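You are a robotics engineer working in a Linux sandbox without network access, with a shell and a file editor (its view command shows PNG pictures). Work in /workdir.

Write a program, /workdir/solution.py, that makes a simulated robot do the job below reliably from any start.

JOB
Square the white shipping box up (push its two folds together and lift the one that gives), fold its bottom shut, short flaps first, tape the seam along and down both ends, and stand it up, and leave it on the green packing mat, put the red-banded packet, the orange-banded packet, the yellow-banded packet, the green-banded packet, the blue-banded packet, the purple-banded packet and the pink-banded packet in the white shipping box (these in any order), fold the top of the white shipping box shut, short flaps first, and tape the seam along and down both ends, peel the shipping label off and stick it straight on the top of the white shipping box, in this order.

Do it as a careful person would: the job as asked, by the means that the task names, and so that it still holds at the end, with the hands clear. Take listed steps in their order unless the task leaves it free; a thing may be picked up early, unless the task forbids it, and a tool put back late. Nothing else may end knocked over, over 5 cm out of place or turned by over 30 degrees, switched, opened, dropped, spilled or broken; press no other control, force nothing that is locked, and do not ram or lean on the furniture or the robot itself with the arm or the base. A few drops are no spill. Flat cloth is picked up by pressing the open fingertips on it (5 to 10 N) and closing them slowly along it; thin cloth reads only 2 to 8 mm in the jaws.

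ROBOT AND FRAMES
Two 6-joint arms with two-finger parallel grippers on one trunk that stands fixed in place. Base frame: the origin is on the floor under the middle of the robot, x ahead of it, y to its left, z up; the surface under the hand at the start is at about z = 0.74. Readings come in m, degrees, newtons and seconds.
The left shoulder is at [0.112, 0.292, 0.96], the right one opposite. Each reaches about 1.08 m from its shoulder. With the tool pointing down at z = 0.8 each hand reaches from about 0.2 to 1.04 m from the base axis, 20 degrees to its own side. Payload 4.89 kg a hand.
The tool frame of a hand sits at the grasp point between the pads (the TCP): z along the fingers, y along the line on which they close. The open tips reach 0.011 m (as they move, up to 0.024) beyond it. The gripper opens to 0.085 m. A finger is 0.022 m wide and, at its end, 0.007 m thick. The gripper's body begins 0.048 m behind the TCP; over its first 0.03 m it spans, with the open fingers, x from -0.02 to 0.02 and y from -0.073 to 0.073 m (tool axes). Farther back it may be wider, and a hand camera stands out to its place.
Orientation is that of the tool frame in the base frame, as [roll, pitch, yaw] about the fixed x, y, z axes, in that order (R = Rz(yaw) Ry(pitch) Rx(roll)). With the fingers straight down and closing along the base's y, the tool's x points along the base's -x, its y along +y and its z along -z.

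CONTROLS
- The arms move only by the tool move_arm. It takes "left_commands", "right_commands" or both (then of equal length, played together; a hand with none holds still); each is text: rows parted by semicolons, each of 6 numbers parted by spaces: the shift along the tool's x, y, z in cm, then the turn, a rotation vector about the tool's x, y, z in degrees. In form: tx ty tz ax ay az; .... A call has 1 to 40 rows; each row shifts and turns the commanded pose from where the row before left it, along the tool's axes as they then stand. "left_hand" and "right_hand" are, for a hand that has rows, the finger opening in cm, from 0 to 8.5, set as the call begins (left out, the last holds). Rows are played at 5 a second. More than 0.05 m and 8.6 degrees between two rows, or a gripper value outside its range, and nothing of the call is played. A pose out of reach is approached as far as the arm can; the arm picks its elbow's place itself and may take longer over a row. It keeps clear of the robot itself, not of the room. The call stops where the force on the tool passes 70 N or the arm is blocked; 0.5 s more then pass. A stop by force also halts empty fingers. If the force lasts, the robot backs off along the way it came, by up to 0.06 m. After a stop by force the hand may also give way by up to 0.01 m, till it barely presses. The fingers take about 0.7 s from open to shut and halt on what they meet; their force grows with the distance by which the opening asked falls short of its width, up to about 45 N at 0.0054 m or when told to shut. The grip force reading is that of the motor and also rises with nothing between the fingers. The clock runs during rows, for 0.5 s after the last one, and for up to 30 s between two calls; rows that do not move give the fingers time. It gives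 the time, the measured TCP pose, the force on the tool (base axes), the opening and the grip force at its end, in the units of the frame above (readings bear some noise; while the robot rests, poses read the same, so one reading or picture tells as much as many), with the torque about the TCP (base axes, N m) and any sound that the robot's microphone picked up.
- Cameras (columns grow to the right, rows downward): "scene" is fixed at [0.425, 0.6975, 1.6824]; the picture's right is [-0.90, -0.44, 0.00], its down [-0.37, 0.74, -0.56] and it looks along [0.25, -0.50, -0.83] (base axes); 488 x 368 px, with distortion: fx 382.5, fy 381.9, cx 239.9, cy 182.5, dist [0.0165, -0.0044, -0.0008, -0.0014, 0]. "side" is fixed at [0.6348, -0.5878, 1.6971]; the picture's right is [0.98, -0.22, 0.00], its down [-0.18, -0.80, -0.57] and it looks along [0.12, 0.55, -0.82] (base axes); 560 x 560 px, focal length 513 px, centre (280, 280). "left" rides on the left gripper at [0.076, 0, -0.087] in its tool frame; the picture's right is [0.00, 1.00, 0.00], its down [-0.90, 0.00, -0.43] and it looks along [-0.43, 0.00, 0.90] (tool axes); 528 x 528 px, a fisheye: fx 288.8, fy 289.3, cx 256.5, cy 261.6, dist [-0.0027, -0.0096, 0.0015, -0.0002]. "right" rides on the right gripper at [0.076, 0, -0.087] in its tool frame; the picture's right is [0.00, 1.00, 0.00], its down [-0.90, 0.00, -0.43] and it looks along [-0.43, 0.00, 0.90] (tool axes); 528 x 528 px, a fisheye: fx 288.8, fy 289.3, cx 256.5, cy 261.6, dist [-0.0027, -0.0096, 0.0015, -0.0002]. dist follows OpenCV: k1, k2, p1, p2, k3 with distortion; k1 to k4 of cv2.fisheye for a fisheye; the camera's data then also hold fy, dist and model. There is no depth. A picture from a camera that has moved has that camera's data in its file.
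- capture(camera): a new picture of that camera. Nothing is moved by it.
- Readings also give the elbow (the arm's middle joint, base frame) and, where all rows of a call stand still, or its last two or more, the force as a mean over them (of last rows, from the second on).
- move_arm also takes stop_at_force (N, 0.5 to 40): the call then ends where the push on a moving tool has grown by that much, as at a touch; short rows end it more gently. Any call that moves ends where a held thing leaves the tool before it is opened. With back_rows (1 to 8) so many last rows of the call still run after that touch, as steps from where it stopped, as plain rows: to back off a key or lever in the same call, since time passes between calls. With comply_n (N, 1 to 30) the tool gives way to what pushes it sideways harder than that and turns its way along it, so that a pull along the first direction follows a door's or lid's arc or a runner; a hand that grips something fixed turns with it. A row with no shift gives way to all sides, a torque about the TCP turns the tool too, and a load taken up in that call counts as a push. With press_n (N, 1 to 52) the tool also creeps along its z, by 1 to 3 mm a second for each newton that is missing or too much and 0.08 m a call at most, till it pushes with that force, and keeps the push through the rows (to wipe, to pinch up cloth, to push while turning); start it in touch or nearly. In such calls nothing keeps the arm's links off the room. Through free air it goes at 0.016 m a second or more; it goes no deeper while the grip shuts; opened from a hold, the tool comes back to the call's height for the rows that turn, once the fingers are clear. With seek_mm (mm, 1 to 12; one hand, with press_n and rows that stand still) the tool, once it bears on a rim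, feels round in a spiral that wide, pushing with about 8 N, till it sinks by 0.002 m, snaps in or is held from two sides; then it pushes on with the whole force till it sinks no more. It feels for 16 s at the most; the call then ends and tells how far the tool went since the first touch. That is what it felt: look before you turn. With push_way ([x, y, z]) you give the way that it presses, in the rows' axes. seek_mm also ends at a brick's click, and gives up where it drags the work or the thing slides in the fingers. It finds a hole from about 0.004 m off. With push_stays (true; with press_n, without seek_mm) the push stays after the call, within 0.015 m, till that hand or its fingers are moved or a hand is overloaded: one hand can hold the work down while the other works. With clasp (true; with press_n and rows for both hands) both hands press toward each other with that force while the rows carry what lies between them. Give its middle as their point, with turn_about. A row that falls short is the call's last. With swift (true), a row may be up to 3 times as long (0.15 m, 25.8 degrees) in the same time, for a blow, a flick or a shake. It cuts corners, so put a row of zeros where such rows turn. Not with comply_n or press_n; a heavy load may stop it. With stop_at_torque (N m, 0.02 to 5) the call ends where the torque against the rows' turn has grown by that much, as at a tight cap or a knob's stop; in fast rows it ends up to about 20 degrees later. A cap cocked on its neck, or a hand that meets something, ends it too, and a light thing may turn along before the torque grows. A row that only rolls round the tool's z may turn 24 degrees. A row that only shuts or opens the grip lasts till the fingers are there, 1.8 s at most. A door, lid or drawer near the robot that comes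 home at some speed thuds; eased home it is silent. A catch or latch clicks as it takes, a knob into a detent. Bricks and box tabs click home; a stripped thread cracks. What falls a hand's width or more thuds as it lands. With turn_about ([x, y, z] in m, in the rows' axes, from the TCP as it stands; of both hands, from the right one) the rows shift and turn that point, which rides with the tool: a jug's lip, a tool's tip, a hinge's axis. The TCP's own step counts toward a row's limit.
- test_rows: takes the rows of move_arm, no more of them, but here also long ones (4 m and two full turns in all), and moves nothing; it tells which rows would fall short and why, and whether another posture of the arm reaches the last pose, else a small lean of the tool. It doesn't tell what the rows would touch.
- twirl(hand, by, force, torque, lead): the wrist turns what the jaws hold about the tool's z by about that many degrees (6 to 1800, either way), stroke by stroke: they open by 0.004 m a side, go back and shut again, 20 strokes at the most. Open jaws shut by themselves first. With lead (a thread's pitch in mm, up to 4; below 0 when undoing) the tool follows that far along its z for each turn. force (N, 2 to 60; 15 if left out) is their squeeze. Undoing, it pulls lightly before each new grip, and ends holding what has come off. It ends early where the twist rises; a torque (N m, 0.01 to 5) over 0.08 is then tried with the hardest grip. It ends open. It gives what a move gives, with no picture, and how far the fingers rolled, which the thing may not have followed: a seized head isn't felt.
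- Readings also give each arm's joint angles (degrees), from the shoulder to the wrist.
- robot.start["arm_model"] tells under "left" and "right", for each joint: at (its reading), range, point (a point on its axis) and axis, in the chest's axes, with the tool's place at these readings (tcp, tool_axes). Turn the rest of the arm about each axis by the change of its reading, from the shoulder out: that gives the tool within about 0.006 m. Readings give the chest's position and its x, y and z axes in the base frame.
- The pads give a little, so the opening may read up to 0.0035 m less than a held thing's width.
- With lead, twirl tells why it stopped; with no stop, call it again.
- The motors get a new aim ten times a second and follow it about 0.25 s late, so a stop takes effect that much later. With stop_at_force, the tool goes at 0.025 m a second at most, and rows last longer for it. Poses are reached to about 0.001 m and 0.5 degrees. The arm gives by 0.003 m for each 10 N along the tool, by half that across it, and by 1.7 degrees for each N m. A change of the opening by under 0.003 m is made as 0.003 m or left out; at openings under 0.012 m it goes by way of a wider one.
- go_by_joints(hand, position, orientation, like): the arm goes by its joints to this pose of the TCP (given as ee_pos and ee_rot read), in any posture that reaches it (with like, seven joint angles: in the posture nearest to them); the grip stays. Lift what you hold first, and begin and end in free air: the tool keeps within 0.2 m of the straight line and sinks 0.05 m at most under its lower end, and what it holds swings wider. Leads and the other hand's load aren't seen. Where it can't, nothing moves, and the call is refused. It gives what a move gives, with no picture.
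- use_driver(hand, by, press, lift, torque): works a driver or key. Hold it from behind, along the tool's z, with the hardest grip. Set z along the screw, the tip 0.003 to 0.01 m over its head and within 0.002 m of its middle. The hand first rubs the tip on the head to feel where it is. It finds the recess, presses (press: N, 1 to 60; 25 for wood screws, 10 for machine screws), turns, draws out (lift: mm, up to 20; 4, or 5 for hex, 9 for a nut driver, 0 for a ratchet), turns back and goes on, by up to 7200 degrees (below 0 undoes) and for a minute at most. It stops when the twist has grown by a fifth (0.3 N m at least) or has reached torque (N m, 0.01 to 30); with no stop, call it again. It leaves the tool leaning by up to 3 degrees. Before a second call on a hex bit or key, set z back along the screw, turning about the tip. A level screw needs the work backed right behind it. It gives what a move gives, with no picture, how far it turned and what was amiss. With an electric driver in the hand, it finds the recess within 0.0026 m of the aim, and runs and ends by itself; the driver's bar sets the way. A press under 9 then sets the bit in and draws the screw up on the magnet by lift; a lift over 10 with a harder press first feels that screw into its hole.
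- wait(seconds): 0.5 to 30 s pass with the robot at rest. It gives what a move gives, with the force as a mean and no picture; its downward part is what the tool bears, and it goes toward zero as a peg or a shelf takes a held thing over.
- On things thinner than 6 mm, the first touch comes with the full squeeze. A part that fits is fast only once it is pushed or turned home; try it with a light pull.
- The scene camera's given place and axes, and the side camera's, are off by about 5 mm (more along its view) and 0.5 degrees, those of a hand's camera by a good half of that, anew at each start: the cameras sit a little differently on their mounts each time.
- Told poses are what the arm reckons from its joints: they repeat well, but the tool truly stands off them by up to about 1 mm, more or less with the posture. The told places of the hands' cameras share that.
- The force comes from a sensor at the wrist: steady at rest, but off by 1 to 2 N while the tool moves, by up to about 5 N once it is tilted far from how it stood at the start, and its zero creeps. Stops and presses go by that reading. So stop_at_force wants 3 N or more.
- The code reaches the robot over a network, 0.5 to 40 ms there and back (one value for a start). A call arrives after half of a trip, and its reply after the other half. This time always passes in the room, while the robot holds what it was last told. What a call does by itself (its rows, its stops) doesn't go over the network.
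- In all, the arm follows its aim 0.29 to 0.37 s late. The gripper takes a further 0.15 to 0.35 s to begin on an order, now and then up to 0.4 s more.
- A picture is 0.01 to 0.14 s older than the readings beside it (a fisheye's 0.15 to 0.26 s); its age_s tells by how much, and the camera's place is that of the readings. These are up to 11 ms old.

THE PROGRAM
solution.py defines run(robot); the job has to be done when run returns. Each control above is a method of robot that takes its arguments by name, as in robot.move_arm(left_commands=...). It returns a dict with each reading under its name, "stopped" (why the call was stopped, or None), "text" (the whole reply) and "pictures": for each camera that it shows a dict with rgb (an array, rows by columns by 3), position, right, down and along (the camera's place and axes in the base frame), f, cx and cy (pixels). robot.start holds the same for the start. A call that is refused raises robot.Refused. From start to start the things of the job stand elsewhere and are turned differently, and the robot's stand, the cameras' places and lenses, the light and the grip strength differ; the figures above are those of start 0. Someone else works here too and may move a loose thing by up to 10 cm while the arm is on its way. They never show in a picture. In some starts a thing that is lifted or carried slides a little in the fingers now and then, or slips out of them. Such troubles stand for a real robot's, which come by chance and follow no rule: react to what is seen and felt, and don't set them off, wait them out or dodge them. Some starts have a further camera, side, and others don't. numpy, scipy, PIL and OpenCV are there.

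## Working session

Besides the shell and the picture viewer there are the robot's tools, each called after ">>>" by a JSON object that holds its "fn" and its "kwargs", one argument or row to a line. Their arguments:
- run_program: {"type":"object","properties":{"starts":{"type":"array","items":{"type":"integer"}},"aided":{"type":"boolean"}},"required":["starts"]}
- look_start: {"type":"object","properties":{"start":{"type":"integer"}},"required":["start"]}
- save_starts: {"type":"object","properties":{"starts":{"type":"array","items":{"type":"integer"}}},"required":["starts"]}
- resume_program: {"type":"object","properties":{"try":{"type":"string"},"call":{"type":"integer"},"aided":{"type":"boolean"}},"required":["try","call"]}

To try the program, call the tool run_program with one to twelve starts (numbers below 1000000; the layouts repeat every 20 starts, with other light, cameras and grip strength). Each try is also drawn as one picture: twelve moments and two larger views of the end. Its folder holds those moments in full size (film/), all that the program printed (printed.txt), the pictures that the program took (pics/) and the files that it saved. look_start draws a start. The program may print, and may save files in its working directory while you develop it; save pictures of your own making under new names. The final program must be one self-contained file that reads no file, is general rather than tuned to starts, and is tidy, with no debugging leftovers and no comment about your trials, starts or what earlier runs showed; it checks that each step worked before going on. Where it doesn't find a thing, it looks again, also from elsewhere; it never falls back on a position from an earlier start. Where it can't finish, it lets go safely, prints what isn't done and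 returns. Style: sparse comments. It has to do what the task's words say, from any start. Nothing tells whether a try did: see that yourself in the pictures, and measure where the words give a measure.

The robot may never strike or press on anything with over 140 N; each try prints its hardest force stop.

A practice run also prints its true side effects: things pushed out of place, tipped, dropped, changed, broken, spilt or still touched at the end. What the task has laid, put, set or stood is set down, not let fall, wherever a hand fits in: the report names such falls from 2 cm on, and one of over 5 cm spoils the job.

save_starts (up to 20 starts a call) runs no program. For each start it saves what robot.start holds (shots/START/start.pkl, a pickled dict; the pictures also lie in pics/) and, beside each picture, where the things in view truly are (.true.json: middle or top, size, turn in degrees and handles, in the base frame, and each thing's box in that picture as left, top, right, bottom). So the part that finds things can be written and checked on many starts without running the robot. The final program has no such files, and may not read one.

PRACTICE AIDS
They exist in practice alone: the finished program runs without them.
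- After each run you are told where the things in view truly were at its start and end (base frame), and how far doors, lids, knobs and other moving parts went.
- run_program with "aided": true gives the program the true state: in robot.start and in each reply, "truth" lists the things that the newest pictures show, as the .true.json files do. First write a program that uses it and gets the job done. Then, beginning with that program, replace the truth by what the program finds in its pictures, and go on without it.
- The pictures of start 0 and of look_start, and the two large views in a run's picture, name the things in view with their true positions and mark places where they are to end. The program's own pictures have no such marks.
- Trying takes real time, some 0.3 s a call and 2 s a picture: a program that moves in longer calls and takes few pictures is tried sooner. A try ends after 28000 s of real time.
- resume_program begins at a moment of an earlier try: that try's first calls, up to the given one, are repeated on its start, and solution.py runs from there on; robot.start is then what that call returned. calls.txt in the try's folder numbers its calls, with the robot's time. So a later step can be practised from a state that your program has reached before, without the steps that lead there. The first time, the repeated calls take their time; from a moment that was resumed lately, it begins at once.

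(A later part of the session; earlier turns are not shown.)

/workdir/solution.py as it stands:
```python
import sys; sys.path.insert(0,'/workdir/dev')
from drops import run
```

```bash
cd /workdir && cp dev/fallback071.py solution.py && md5sum solution.py && wc -l solution.py src/*.py
```

```text
2ba6e86b78ec28cda8ceed49e2197ac1  solution.py
  1352 solution.py
   148 src/a_geometry.py
   158 src/b_arms.py
   171 src/c_views.py
   222 src/d_eyes.py
   141 src/e_box.py
   152 src/f_tape.py
   101 src/g_packets.py
    51 src/h_label.py
   236 src/z_job.py
  2732 total
```

```bash
cd /workdir && cat src/g_packets.py
```

```text
# ---------------------------------------------------------------- packets

PACKET = np.array([0.094, 0.043, 0.02])
PACKET_GRASP = tool([0, 0, 0.028], -Z, X)
FLOOR = 0.007 - LID
# Places in the box (across, along, layer): flat, and out of the way of the short flaps when these are bent in.
SLOTS = [(x, y, 0) for x in (0.053, -0.056, -0.002) for y in (0.051, -0.051)] + [(0, 0, 1)]
# Points round the fingers, knuckles and wrist, and on the camera's mount.
HAND = np.array([[np.interp(back, [0, 0.05, 0.1], [0.011, 0.02, 0.044]) * cos(turn),
                  np.interp(back, [-0.02, 0.05, 0.08, 0.1], [0.038, 0.068, 0.068, 0.044]) * sin(turn), -back]
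                 for back in np.arange(-0.02, 0.2, 0.01) for turn in range(0, 360, 30)]
                + list(block((-0.068, 0.096), (-0.016, 0.016), (-0.07, -0.1, -0.13))))
LEANS = sorted(product((0, 8, -8, 15, -15), (0, 9, -9), (0, 14, -14)), key=lambda lean: np.abs(lean) @ [2, 2, 1])


def packet_grasp(packet, box):
    """A grasp across the packet that is in reach and keeps the hand off the box; near a wall it leans a little."""
    beyond = beyond_walls(box, packet[:3, 3])

    def room(P):
        points = np.vstack([apply(P, HAND), apply(P, HAND - 0.1 * Z)])
        return np.min(np.sign(beyond) * beyond_walls(box, points[points[:, 2] < box[2, 3] + OPEN_END]))

    for lean in LEANS if beyond < 0.11 else LEANS[:1]:
        tips = frame(max(0.008, 0.003 + 0.037 * abs(sin(lean[0]))) * Z, Rotation.from_euler('xyz', lean, True).as_matrix())
        options = [packet @ tips @ planar(0, 0, -0.008, turn) @ PACKET_GRASP for turn in (0, 180)]
        options = [P for P in options if in_reach('left', P) and in_reach('left', shifted(P, 0.1 * Z)) and room(P) > 0.006]
        if options:
            return max(options, key=lambda P: 5000 * min(room(P), 0.04) - abs(roll_of('left', P)))
    return None


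def hook_behind(packet, goal):
    """A way to draw the packet, and the steepest pose in reach that has the fingers behind it."""
    for lean, aside, turn in product(range(24, 55, 3), (0, 12, -12, 24, -24), (0, 10, -10)):
        way = rot(Z, aside) @ unit((goal - packet[:3, 3]) * [1, 1, 0])
        z = -sin(lean) * way - cos(lean) * Z
        depth = abs(way @ packet[:3, :3]) @ PACKET / 2 + 0.013 + 0.0003 * lean
        hook = touching(packet[:3, 3] - depth * way + 0.008 * Z, Z, z, rot(z, turn) @ Z)
        if in_reach('left', hook) and in_reach('left', shifted(hook, 0.15 * way)):
            return way, hook
    raise Trouble('a packet lies out of reach')


def drag_packet(arms, packet, goal):
    """For a packet that can't be grasped where it lies."""
    way, hook = hook_behind(packet, goal)
    arms.travel({'left': hook @ frame(-0.07 * Z)}, grip=0.022)
    if not arms.lower({'left': hook}, 8):
        raise Trouble('the fingers found no room behind a packet')
    arms.go('left', shifted(hook, min(0.15, (goal - packet[:3, 3]) @ way) * way), step=0.005, touch=20)
    arms.go('left', [shifted(arms.aim['left'], -0.01 * way), shifted(arms.aim['left'], 0.08 * Z)], step=0.015)


def grip_packet(arms, grasp):
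    """The fingers stop higher if the packet lies on another."""
    arms.go('left', shifted(grasp, 0.1 * Z))
    if not arms.lower({'left': grasp}, 10):
        if arms.aim['left'][2, 3] > grasp[2, 3] + PACKET[2]:
            raise Trouble('the hand met something above a packet')
        arms.shift(['left'], 0.004 * Z)
    arms.grip('left', 0.034)
    if not 0.038 < arms.opening('left') < 0.048:
        arms.grip('left', 0.061)
        raise Trouble('the fingers missed a packet')


def put_packet_back(arms, grasp):
    arms.travel({'left': shifted(grasp, 0.03 * Z)}, step=0.025, carrying=True)
    arms.go('left', grasp, step=0.003, touch=6)
    arms.grip('left', 0.061)
    arms.shift(['left'], 0.08 * Z)


def stow_packet(arms, box, slot, confirm):
    """Beside a wall the hand leans inward; a packet that lands on its neighbour is tried again farther out."""
    x, y, layer = slot
    laid = planar(x, y, FLOOR + layer * PACKET[2], -90 if y >= 0 else 90)
    lean = 18 if x > 0.02 else -25 if x < -0.02 else 0
    edge = frame(laid[:3, 3] - np.sign(lean) * PACKET[1] / 2 * X)
    rolled = edge @ frame(R=rot(Y, -lean)) @ inv(edge)
    down = box @ rolled @ laid @ PACKET_GRASP
    level = box @ shifted(laid, [-x, -0.2 * y, 0.05]) @ PACKET_GRASP
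    over = raised('left', level, CLEAR)
    arms.travel({'left': over}, step=0.025, carrying=True)
    confirm()
    if not arms.lower({'left': level}, 15, carrying=True):
        raise Trouble('the packet met something on its way into the box')
    for out in (0, 0.007, 0.014):
        goal = shifted(down, np.sign(y) * out * box[:3, 1])
        arms.go('left', shifted(goal, 0.024 * Z), step=0.025, still=2, carrying=True)
        arms.lower({'left': shifted(goal, 0.001 * Z)}, 5, step=0.002, carrying=True)
        trace('short by', arms.aim['left'][2, 3] - down[2, 3]) if arms.aim['left'][2, 3] - down[2, 3] > 0.003 else 0
        if arms.aim['left'][2, 3] < goal[2, 3] + 0.008:
            break
    if not arms.holds('left'):
        raise Trouble('the packet slipped out of the fingers')
    arms.grip('left', 0.05)
    return [arms.aim['left'] @ frame(-0.025 * Z), level, over]
```

```bash
cd /workdir && for f in a_geometry b_arms c_views d_eyes e_box f_tape g_packets h_label z_job; do echo "== $f"; diff dev/src071/$f.py src/$f.py | head -150; done | head -330
```

```text
== a_geometry
== b_arms
== c_views
152a153,157
> def beyond_walls(box, points):
>     """How far points lie outside the standing box, seen from above; below zero inside it."""
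>     return np.max(abs(apply(inv(box), points)[..., :2]) - [HALF_W, HALF_L], axis=-1) + 0.002
> 
> 
== d_eyes
168,172c168,173
<     def packets_in(self, view, names, box):
<         def outside(place):
<             toward_eye = [place + s * (view.eye - place) for s in np.linspace(0, 0.4, 30)]
<             hidden = np.all(abs(apply(inv(box), toward_eye)) < [HALF_W + 0.006, HALF_L + 0.006, OPEN_END], axis=1)
<             return not hidden.any() and np.all(abs(place - self.mat[:3, 3] - 0.08 * X) < [0.3, 0.75, 1])
---
>     def packets_in(self, view, names, box, side=1):
>         """Those that lie outside the box (side 1) or in it (side -1)."""
>         def in_sight(place):
>             line = np.linspace(place, view.eye, 50)
>             unhidden = np.all(side * beyond_walls(box, line[line[:, 2] < box[2, 3] + OPEN_END]) > 0.006)
>             return unhidden and np.all(abs(place - self.mat[:3, 3] - 0.08 * X) < [0.3, 0.75, 1])
174c175
<         poses = {name: self.band_in(view, name, TABLE, outside) for name in names}
---
>         poses = {name: self.band_in(view, name, TABLE if side > 0 else box[2, 3] + FLOOR, in_sight) for name in names}
177a179,180
>         """Beside the mat, then in the box, then farther round."""
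>         places = [apply(self.mat, [0.03 + x, 0.37 + y, 0]) for x, y in ELSEWHERE + [(0.1, -0.3), (-0.22, -0.3)]]
179,181c182,185
<         for x, y in ELSEWHERE + [(-0.05, -0.25), (0.08, -0.3)]:
<             view, = self.look_down(apply(self.mat, [0.03 + x, 0.37 + y, 0]), 0.44, 0.02, 0.06, hands=['left'])
<             found.update(self.packets_in(view, [name for name in names if name not in found], box))
---
>         for place in [places[0], box[:3, 3] - LID * Z] + places[1:]:
>             side = np.sign(beyond_walls(box, place))
>             view, = self.look_down(place, 0.44, 0.02, 0.06 * (side > 0), hands=['left'])
>             found.update(self.packets_in(view, [name for name in names if name not in found], box, side))
186,195c190,191
<     def packet_below(self, name, box):
<         return self.packets_in(self.views(['left'])[0], [name], box).get(name)
< 
<     def packets_inside(self, box):
<         def inside(place):
<             return np.all(abs(apply(inv(box), place)[:2]) < [HALF_W, HALF_L])
< 
<         view, = self.look_down(box[:3, 3], 0.33, 0.02, 0.0, hands=['left'])
<         poses = {name: self.band_in(view, name, box[2, 3] + FLOOR, inside) for name in BANDS}
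<         return {name: pose for name, pose in poses.items() if pose is not None}
---
>     def packet_below(self, name, packet, box):
>         return self.packets_in(self.views(['left'])[0], [name], box, np.sign(beyond_walls(box, packet[:3, 3]))).get(name)
== e_box
57c57,59
<     """Clasp the box by its ends and set it down at goal; given its shape, also roll it over, away from the robot."""
---
>     """Clasp the box by its ends and take it to goal; given its shape, also roll it over, away from the robot.
>     Once it stands on its bottom it stays on the mat and is slid."""
>     lift = 0.008 if box[2, 3] > TABLE + LID + 0.01 else 0
66c68,69
<         arms.shift(SIDE, -0.014 * Z, step=0.002, touch=3)
---
>         if lift:
>             arms.shift(SIDE, -0.014 * Z, step=0.002, touch=3)
93c96
<         path.append(frame(p + 0.008 * Z, R))
---
>         path.append(frame(p + lift * Z, R))
== f_tape
== g_packets
7a8,13
> # Points round the fingers, knuckles and wrist, and on the camera's mount.
> HAND = np.array([[np.interp(back, [0, 0.05, 0.1], [0.011, 0.02, 0.044]) * cos(turn),
>                   np.interp(back, [-0.02, 0.05, 0.08, 0.1], [0.038, 0.068, 0.068, 0.044]) * sin(turn), -back]
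>                  for back in np.arange(-0.02, 0.2, 0.01) for turn in range(0, 360, 30)]
>                 + list(block((-0.068, 0.096), (-0.016, 0.016), (-0.07, -0.1, -0.13))))
> LEANS = sorted(product((0, 8, -8, 15, -15), (0, 9, -9), (0, 14, -14)), key=lambda lean: np.abs(lean) @ [2, 2, 1])
11c17,19
<     """Of the two grasps across the packet, one that is in reach and keeps the hand off the box."""
---
>     """A grasp across the packet that is in reach and keeps the hand off the box; near a wall it leans a little."""
>     beyond = beyond_walls(box, packet[:3, 3])
> 
13,14c21,22
<         outline = apply(inv(box) @ P, block((-0.04, 0.04), (-0.06, 0.06), [0]).tolist() + [[0.1, 0, 0]])
<         return np.max(abs(outline[:, :2]) - [HALF_W, HALF_L], axis=1).min()
---
>         points = np.vstack([apply(P, HAND), apply(P, HAND - 0.1 * Z)])
>         return np.min(np.sign(beyond) * beyond_walls(box, points[points[:, 2] < box[2, 3] + OPEN_END]))
16,18c24,30
<     options = [packet @ planar(0, 0, 0, turn) @ PACKET_GRASP for turn in (0, 180)]
<     options = [P for P in options if in_reach('left', P) and in_reach('left', shifted(P, 0.1 * Z)) and room(P) > 0.003]
<     return max(options, key=lambda P: 5000 * min(room(P), 0.04) - abs(roll_of('left', P)), default=None)
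---
>     for lean in LEANS if beyond < 0.11 else LEANS[:1]:
>         tips = frame(max(0.008, 0.003 + 0.037 * abs(sin(lean[0]))) * Z, Rotation.from_euler('xyz', lean, True).as_matrix())
>         options = [packet @ tips @ planar(0, 0, -0.008, turn) @ PACKET_GRASP for turn in (0, 180)]
>         options = [P for P in options if in_reach('left', P) and in_reach('left', shifted(P, 0.1 * Z)) and room(P) > 0.006]
>         if options:
>             return max(options, key=lambda P: 5000 * min(room(P), 0.04) - abs(roll_of('left', P)))
>     return None
44c56,57
<     arms.go('left', shifted(grasp, 0.035 * Z), grip=0.061)
---
>     """The fingers stop higher if the packet lies on another."""
>     arms.go('left', shifted(grasp, 0.1 * Z))
46c59,61
<         raise Trouble('the fingers landed on a packet')
---
>         if arms.aim['left'][2, 3] > grasp[2, 3] + PACKET[2]:
>             raise Trouble('the hand met something above a packet')
>         arms.shift(['left'], 0.004 * Z)
== h_label
== z_job
2a3,5
> PACKING_PLACE, OUT_OF_THE_WAY = (-0.06, 0.02), (-0.09, -0.025)
> 
> 
9a13
>         self.packing_place = PACKING_PLACE
133,139c137
<     def pack_one(self, name, packet, slots, waiting):
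<         def confirm():
<             seen = self.eyes.packet_below(name, self.box)
<             if seen is None or np.linalg.norm((seen - packet)[:2, 3]) > 0.025:
<                 raise Trouble('the %s-banded packet has moved' % name)
<             return seen
< 
---
>     def pack_one(self, name, packet, slots, waiting, stubborn):
142,146c140,152
<             self.arms.travel({'left': shifted(grasp, 0.1 * Z)}, grip=0.061)
<             packet = confirm()
<             grasp = packet_grasp(packet, self.box)
<         if grasp is None:
<             drag_packet(self.arms, packet, apply(self.eyes.mat, [-0.04, 0.39, 0]))
---
>             self.arms.travel({'left': grasp @ frame(-0.1 * Z)}, grip=0.061)
>             seen = self.eyes.packet_below(name, packet, self.box)
>             if seen is None or gap(seen, packet)[0] > 0.025:
>                 raise Trouble('the %s-banded packet has moved' % name)
>             packet, grasp = seen, packet_grasp(seen, self.box)
>         beyond = beyond_walls(self.box, packet[:3, 3])
>         if grasp is None or stubborn:
>             if beyond < 0:
>                 waiting.remove(name)
>             elif beyond < 0.11 and self.packing_place != OUT_OF_THE_WAY:
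>                 self.packing_place = OUT_OF_THE_WAY
>             else:
>                 drag_packet(self.arms, packet, apply(self.eyes.mat, [-0.04, 0.39, 0]))
161,165c167,173
<         slots, waiting, packets = list(SLOTS), list(BANDS), {}
<         for _ in range(3 * len(BANDS)):
<             if not waiting:
<                 return self.locate()
<             self.bring(-0.06, 0.02, 0, 0.03, 8)
---
>         """A packet that has slipped into the box is laid in its place first; one that gives trouble waits for the others."""
>         def rank(name):
>             return beyond_walls(self.box, packets[name][:3, 3]) > 0, tries[name], packets[name][0, 3]
> 
>         slots, waiting, packets, tries = list(SLOTS), list(BANDS), {}, dict.fromkeys(BANDS, 0)
>         while waiting:
>             self.bring(*self.packing_place, 0, 0.03, 8)
167c175
<             packets = packets or self.eyes.find_packets(waiting, self.box)
---
>             packets = packets or self.eyes.find_packets([name for name in waiting if tries[name] < 8], self.box)
169,175c177,181
<                 inside = self.eyes.packets_inside(self.box)
<                 waiting = [name for name in waiting if name not in inside]
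<                 if waiting:
<                     break
<                 continue
<             name = min(packets, key=lambda name: packets[name][0, 3])
<             if not self.attempt(self.pack_one, name, packets.pop(name), slots, waiting):
---
>                 raise Trouble('not in the box: the packets banded ' + ', '.join(waiting))
>             name = min(packets, key=rank)
>             tries[name] += 1
>             if not self.attempt(self.pack_one, name, packets.pop(name), slots, waiting, tries[name] in (4, 6)):
>                 packets = {}
177c183
<         raise Trouble('not in the box: the packets banded ' + ', '.join(waiting))
---
>         self.locate()
```

```bash
cd /workdir && cat src/a_geometry.py src/b_arms.py
```

```text
import re
from itertools import product

import cv2
import numpy as np
from scipy.optimize import least_squares
from scipy.spatial.transform import Rotation

X, Y, Z = np.eye(3)
SIDE = {'left': 1, 'right': -1}
TABLE = 0.74
CLEAR = TABLE + 0.27

# The box, from the middle of its walls: half length, half width, half height, height of the shut face.
HALF_L, HALF_W, HALF_H, LID = 0.1335, 0.0885, 0.0505, 0.0525
FLAP = 0.086
OPEN_END = HALF_H + FLAP
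FLAT_HALF = 0.217

# The tape gun as it lies: origin in its handle, x toward its head, z up.
ROLLER, ROLLER_RADIUS = np.array([0.2325, -0.0355, 0]), 0.012
ROLL = np.array([0.125, 0.026, 0.024])
GUN_HEIGHT = 0.029


class Trouble(Exception):
    """A step has failed."""


# ---------------------------------------------------------------- geometry

def sin(deg):
    return np.sin(np.radians(deg))


def cos(deg):
    return np.cos(np.radians(deg))


def wrap(deg, period=360):
    return (deg + period / 2) % period - period / 2


def unit(v):
    v = np.asarray(v, float)
    return v / np.linalg.norm(v, axis=-1, keepdims=True)


def rot(axis, deg):
    return cv2.Rodrigues(unit(axis) * np.radians(deg))[0]


def frame(p=(0, 0, 0), R=np.eye(3)):
    M = np.eye(4)
    M[:3, :3], M[:3, 3] = R, p
    return M


def planar(x, y, z, yaw):
    return frame([x, y, z], rot(Z, yaw))


def yaw_of(M):
    return np.degrees(np.arctan2(M[1, 0], M[0, 0]))


def inv(M):
    return frame(-M[:3, :3].T @ M[:3, 3], M[:3, :3].T)


def apply(M, points):
    return np.asarray(points, float) @ M[:3, :3].T + M[:3, 3]


def shifted(M, by):
    return frame(by) @ M


def turn_between(A, B):
    return Rotation.from_matrix(A[:3, :3].T @ B[:3, :3]).as_rotvec(degrees=True)


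def gap(A, B):
    return np.linalg.norm(A[:3, 3] - B[:3, 3]), np.linalg.norm(turn_between(A, B))


def tool(p, z, x):
    z = unit(z)
    y = unit(np.cross(z, x))
    return frame(p, np.c_[np.cross(y, z), y, z])


def fingertips(p, z, x, opening=0.0):
    """Tool pose that puts the middle of the fingertips at p."""
    return tool(np.asarray(p, float) - (0.024 - 0.013 * (opening / 0.085) ** 2.2) * unit(z), z, x)


def touching(p, normal, z, x, out=0.0):
    """Tool pose whose shut fingertips touch a surface at p with their leading edge."""
    R = tool(p, z, x)[:3, :3]
    return fingertips(p + normal * (out + np.abs(normal @ R) @ [0.011, 0.007, 0]), z, x)


def wrist(hand, p, z):
    """The arm's stretch (1 when straight) and its wrist's axes for a tool at p along z."""
    c = p - 0.242 * z - [0.06, 0.42 * SIDE[hand], 0.96]
    heading = np.arctan2(c[1], c[0]) + SIDE[hand] * np.arcsin(min(1, 0.126 / np.hypot(c[0], c[1])))
    across = np.array([-np.sin(heading), np.cos(heading), 0])
    bend = unit(np.cross(z, across))
    joint = c - 0.1 * bend + 0.126 * SIDE[hand] * across
    return np.linalg.norm(joint) / 0.817, bend, across


def roll_of(hand, P):
    """The last joint's angle at tool pose P."""
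    z, x = P[:3, 2], P[:3, 0]
    zero = -wrist(hand, P[:3, 3], z)[1]
    return np.degrees(np.arctan2(np.cross(zero, x) @ z, zero @ x))


def in_reach(hand, P):
    stretch, _, across = wrist(hand, P[:3, 3], P[:3, 2])
    return 0.25 < stretch < 0.985 and abs(roll_of(hand, P)) < 173 and abs(across @ P[:3, 2]) < 0.95


def within_reach(hand, P):
    """P, drawn toward the shoulder as far as the arm's length requires."""
    inward = unit([0.06 - P[0, 3], 0.42 * SIDE[hand] - P[1, 3], 0])
    while wrist(hand, P[:3, 3], P[:3, 2])[0] > 0.975:
        P = shifted(P, 0.005 * inward)
    return P


def raised(hand, P, height):
    return within_reach(hand, shifted(P, (height - P[2, 3]) * Z)) if P[2, 3] < height else P


def blend(hand, A, B, s):
    """A pose between A and B; wide turns go the way that the last joint can."""
    p = A[:3, 3] + s * (B[:3, 3] - A[:3, 3])
    turn = turn_between(A, B)
    if np.linalg.norm(turn) < 30:
        return frame(p, A[:3, :3] @ cv2.Rodrigues(np.radians(turn) * s)[0])
    z = unit(A[:3, 2] + s * (B[:3, 2] - A[:3, 2]))
    roll = roll_of(hand, A) + s * (roll_of(hand, B) - roll_of(hand, A))
    return tool(p, z, rot(z, roll) @ -wrist(hand, p, z)[1])


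# ---------------------------------------------------------------- arms

class Arms:
    def __init__(self, robot):
        self.robot = robot
        self.reply = robot.start
        self.aim = {hand: self.pose(hand) for hand in SIDE}

    def pose(self, hand):
        R = Rotation.from_euler('xyz', self.reply[hand + '_ee_rot'], degrees=True).as_matrix()
        return frame(self.reply[hand + '_ee_pos'], R)

    def force(self, hand):
        return np.array(self.reply[hand + '_wrist_force'])

    def opening(self, hand):
        return self.reply[hand + '_gripper_width']

    def holds(self, hand):
        return self.reply[hand + '_grip_force'] > 8 and self.opening(hand) > 0.012

    def wait(self, seconds):
        self.reply = self.robot.wait(seconds=seconds)

    def rows(self, ways, step, turn):
        last = {hand: self.aim[hand] for hand in ways}
        rows = []
        for i in range(max(map(len, ways.values()))):
            goal = {hand: way[min(i, len(way) - 1)] for hand, way in ways.items()}
            if rows and all(np.allclose(last[hand], goal[hand]) for hand in ways):
                continue
            count = 1
            while True:
                part = [{hand: blend(hand, last[hand], goal[hand], k / count) for hand in ways}
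                        for k in range(count + 1)]
                excess = max(np.max(np.divide(gap(a[hand], b[hand]), (step, turn)))
                             for a, b in zip(part, part[1:]) for hand in ways)
                if excess <= 1.001:
                    break
                count = max(count + 1, int(np.ceil(count * excess - 0.001)))
            rows += part[1:]
            last = goal
        return rows

    def text(self, hand, rows):
        poses = [self.aim[hand]] + [row[hand] for row in rows]
        return ';'.join(' '.join('%.4f' % v for v in (*(inv(a) @ b)[:3, 3] * 100, *turn_between(a, b)))
                        for a, b in zip(poses, poses[1:]))

    def can_reach(self, hand, way):
        rows = self.rows({hand: way}, 0.05, 8.5)
        return 'short' not in self.robot.test_rows(**{hand + '_commands': self.text(hand, rows)})['text']

    def move(self, ways, step=0.04, turn=7.5, grip=None, still=0, touch=None, carrying=False, slack=0.004):
        """Play the hands together through their waypoints. True if a touch of that many newtons ended it."""
        ways = {hand: [way] if isinstance(way, np.ndarray) else list(way) for hand, way in ways.items()}
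        rows = self.rows(ways, step, turn)
        rows += rows[-1:] * still
        while rows:
            part = rows[:40]
            call = {hand + '_commands': self.text(hand, part) for hand in ways}
            call.update({hand + '_hand': 100 * grip for hand in ways if grip is not None})
            if touch:
                call['stop_at_force'] = touch
            try:
                self.reply = self.robot.move_arm(**call)
            except self.robot.Refused as refusal:
                raise Trouble(str(refusal)) from refusal
            stopped = self.reply['stopped']
            short = 'out of reach' in self.reply['text']
            for hand in ways:
                self.aim[hand] = self.pose(hand) if stopped or short else part[-1][hand]
            if stopped and 'held thing' in stopped:
                if carrying:
                    raise Trouble('the load slipped out of the fingers')
                row = int(re.search(r'row (\d+)', stopped).group(1))
                rows = self.rows({hand: [r[hand] for r in rows[row - 1:]] for hand in ways}, step, turn)
            elif stopped and touch and 'blocked' not in stopped:
                return True
            elif stopped:
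                raise Trouble(stopped)
            elif short and any(gap(self.aim[hand], part[-1][hand])[0] > slack for hand in ways):
                trace([line[:300] for line in self.reply['text'].split('\n') if 'reach' in line or 'right_joint' in line])
                raise Trouble('a pose is out of reach')
            else:
                rows = rows[40:]
        return False

    def go(self, hand, way, **options):
        return self.move({hand: way}, **options)

    def shift(self, hands, by, **options):
        return self.move({hand: shifted(self.aim[hand], by) for hand in hands}, **options)

    def grip(self, hand, opening):
        self.go(hand, self.aim[hand], grip=opening, still=5)

    def press(self, hand, way, force, give, idle, reach, widest=np.inf):
        """Advance along way until the push against it has grown from idle to force, or has pried the fingers
        apart to widest; give is in m per newton."""
        gone = stride = 0.0
        for _ in range(12):
            missing = force - (idle - self.force(hand)) @ unit(way)
            if abs(missing) < max(0.9, 0.1 * force) or (missing > 0 and self.opening(hand) > widest):
                break
            if missing * stride < 0:
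                give /= 2
            stride = np.clip(missing * give, -0.006, 0.006)
            if gone + stride > reach:
                trace('press', gone, missing, idle, self.force(hand))
                raise Trouble('the %s hand met nothing to press on' % hand)
            gone += stride
            self.shift([hand], unit(way) * stride, still=3)
        trace('pressed', hand, gone, force - missing, self.aim[hand][:3, 3])
        return gone

    def fly(self, ways, **options):
        """A move that ends at rest in free air, where the readings put right what adding up rows gets wrong."""
        self.move(ways, still=3, **options)
        self.aim.update({hand: self.pose(hand) for hand in ways})

    def travel(self, goals, **options):
        """Hands that are low rise first, and come down last."""
        self.fly({hand: [raised(hand, self.aim[hand], CLEAR), raised(hand, goal, CLEAR), goal]
                  for hand, goal in goals.items()}, **options)

    def lower(self, goals, touch, step=0.005, **options):
        """A guarded move. True if it got there; a touch counts only when it comes again at the same place."""
        def left():
            return max(gap(self.aim[hand], goal)[0] for hand, goal in goals.items())

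        best = np.inf
        while self.move(goals, step=step, touch=touch, **options):
            if left() > best - 0.003:
                return False
            best = left()
        return True

    def descend(self, goals, touch=10):
        if not self.lower(goals, touch, still=2):
            raise Trouble('a hand met something on its way down')

    def back_off(self):
        """Low hands draw back and rise together."""
        ways = {hand: [P @ frame(-0.015 * Z), within_reach(hand, shifted(P @ frame(-0.015 * Z), 0.13 * Z))]
                for hand, P in self.aim.items() if P[2, 3] < TABLE + 0.32}
        if ways:
            self.move(ways, step=0.015, slack=np.inf)

    @staticmethod
    def rest_pose(hand):
        return tool([0.48, 0.42 * SIDE[hand], 1.1], -Z, -X)

    def rest(self, hands=SIDE, grip=None):
        if grip or any(gap(self.aim[hand], self.rest_pose(hand))[0] > 0.01 for hand in hands):
            self.travel({hand: self.rest_pose(hand) for hand in hands}, grip=grip)
```

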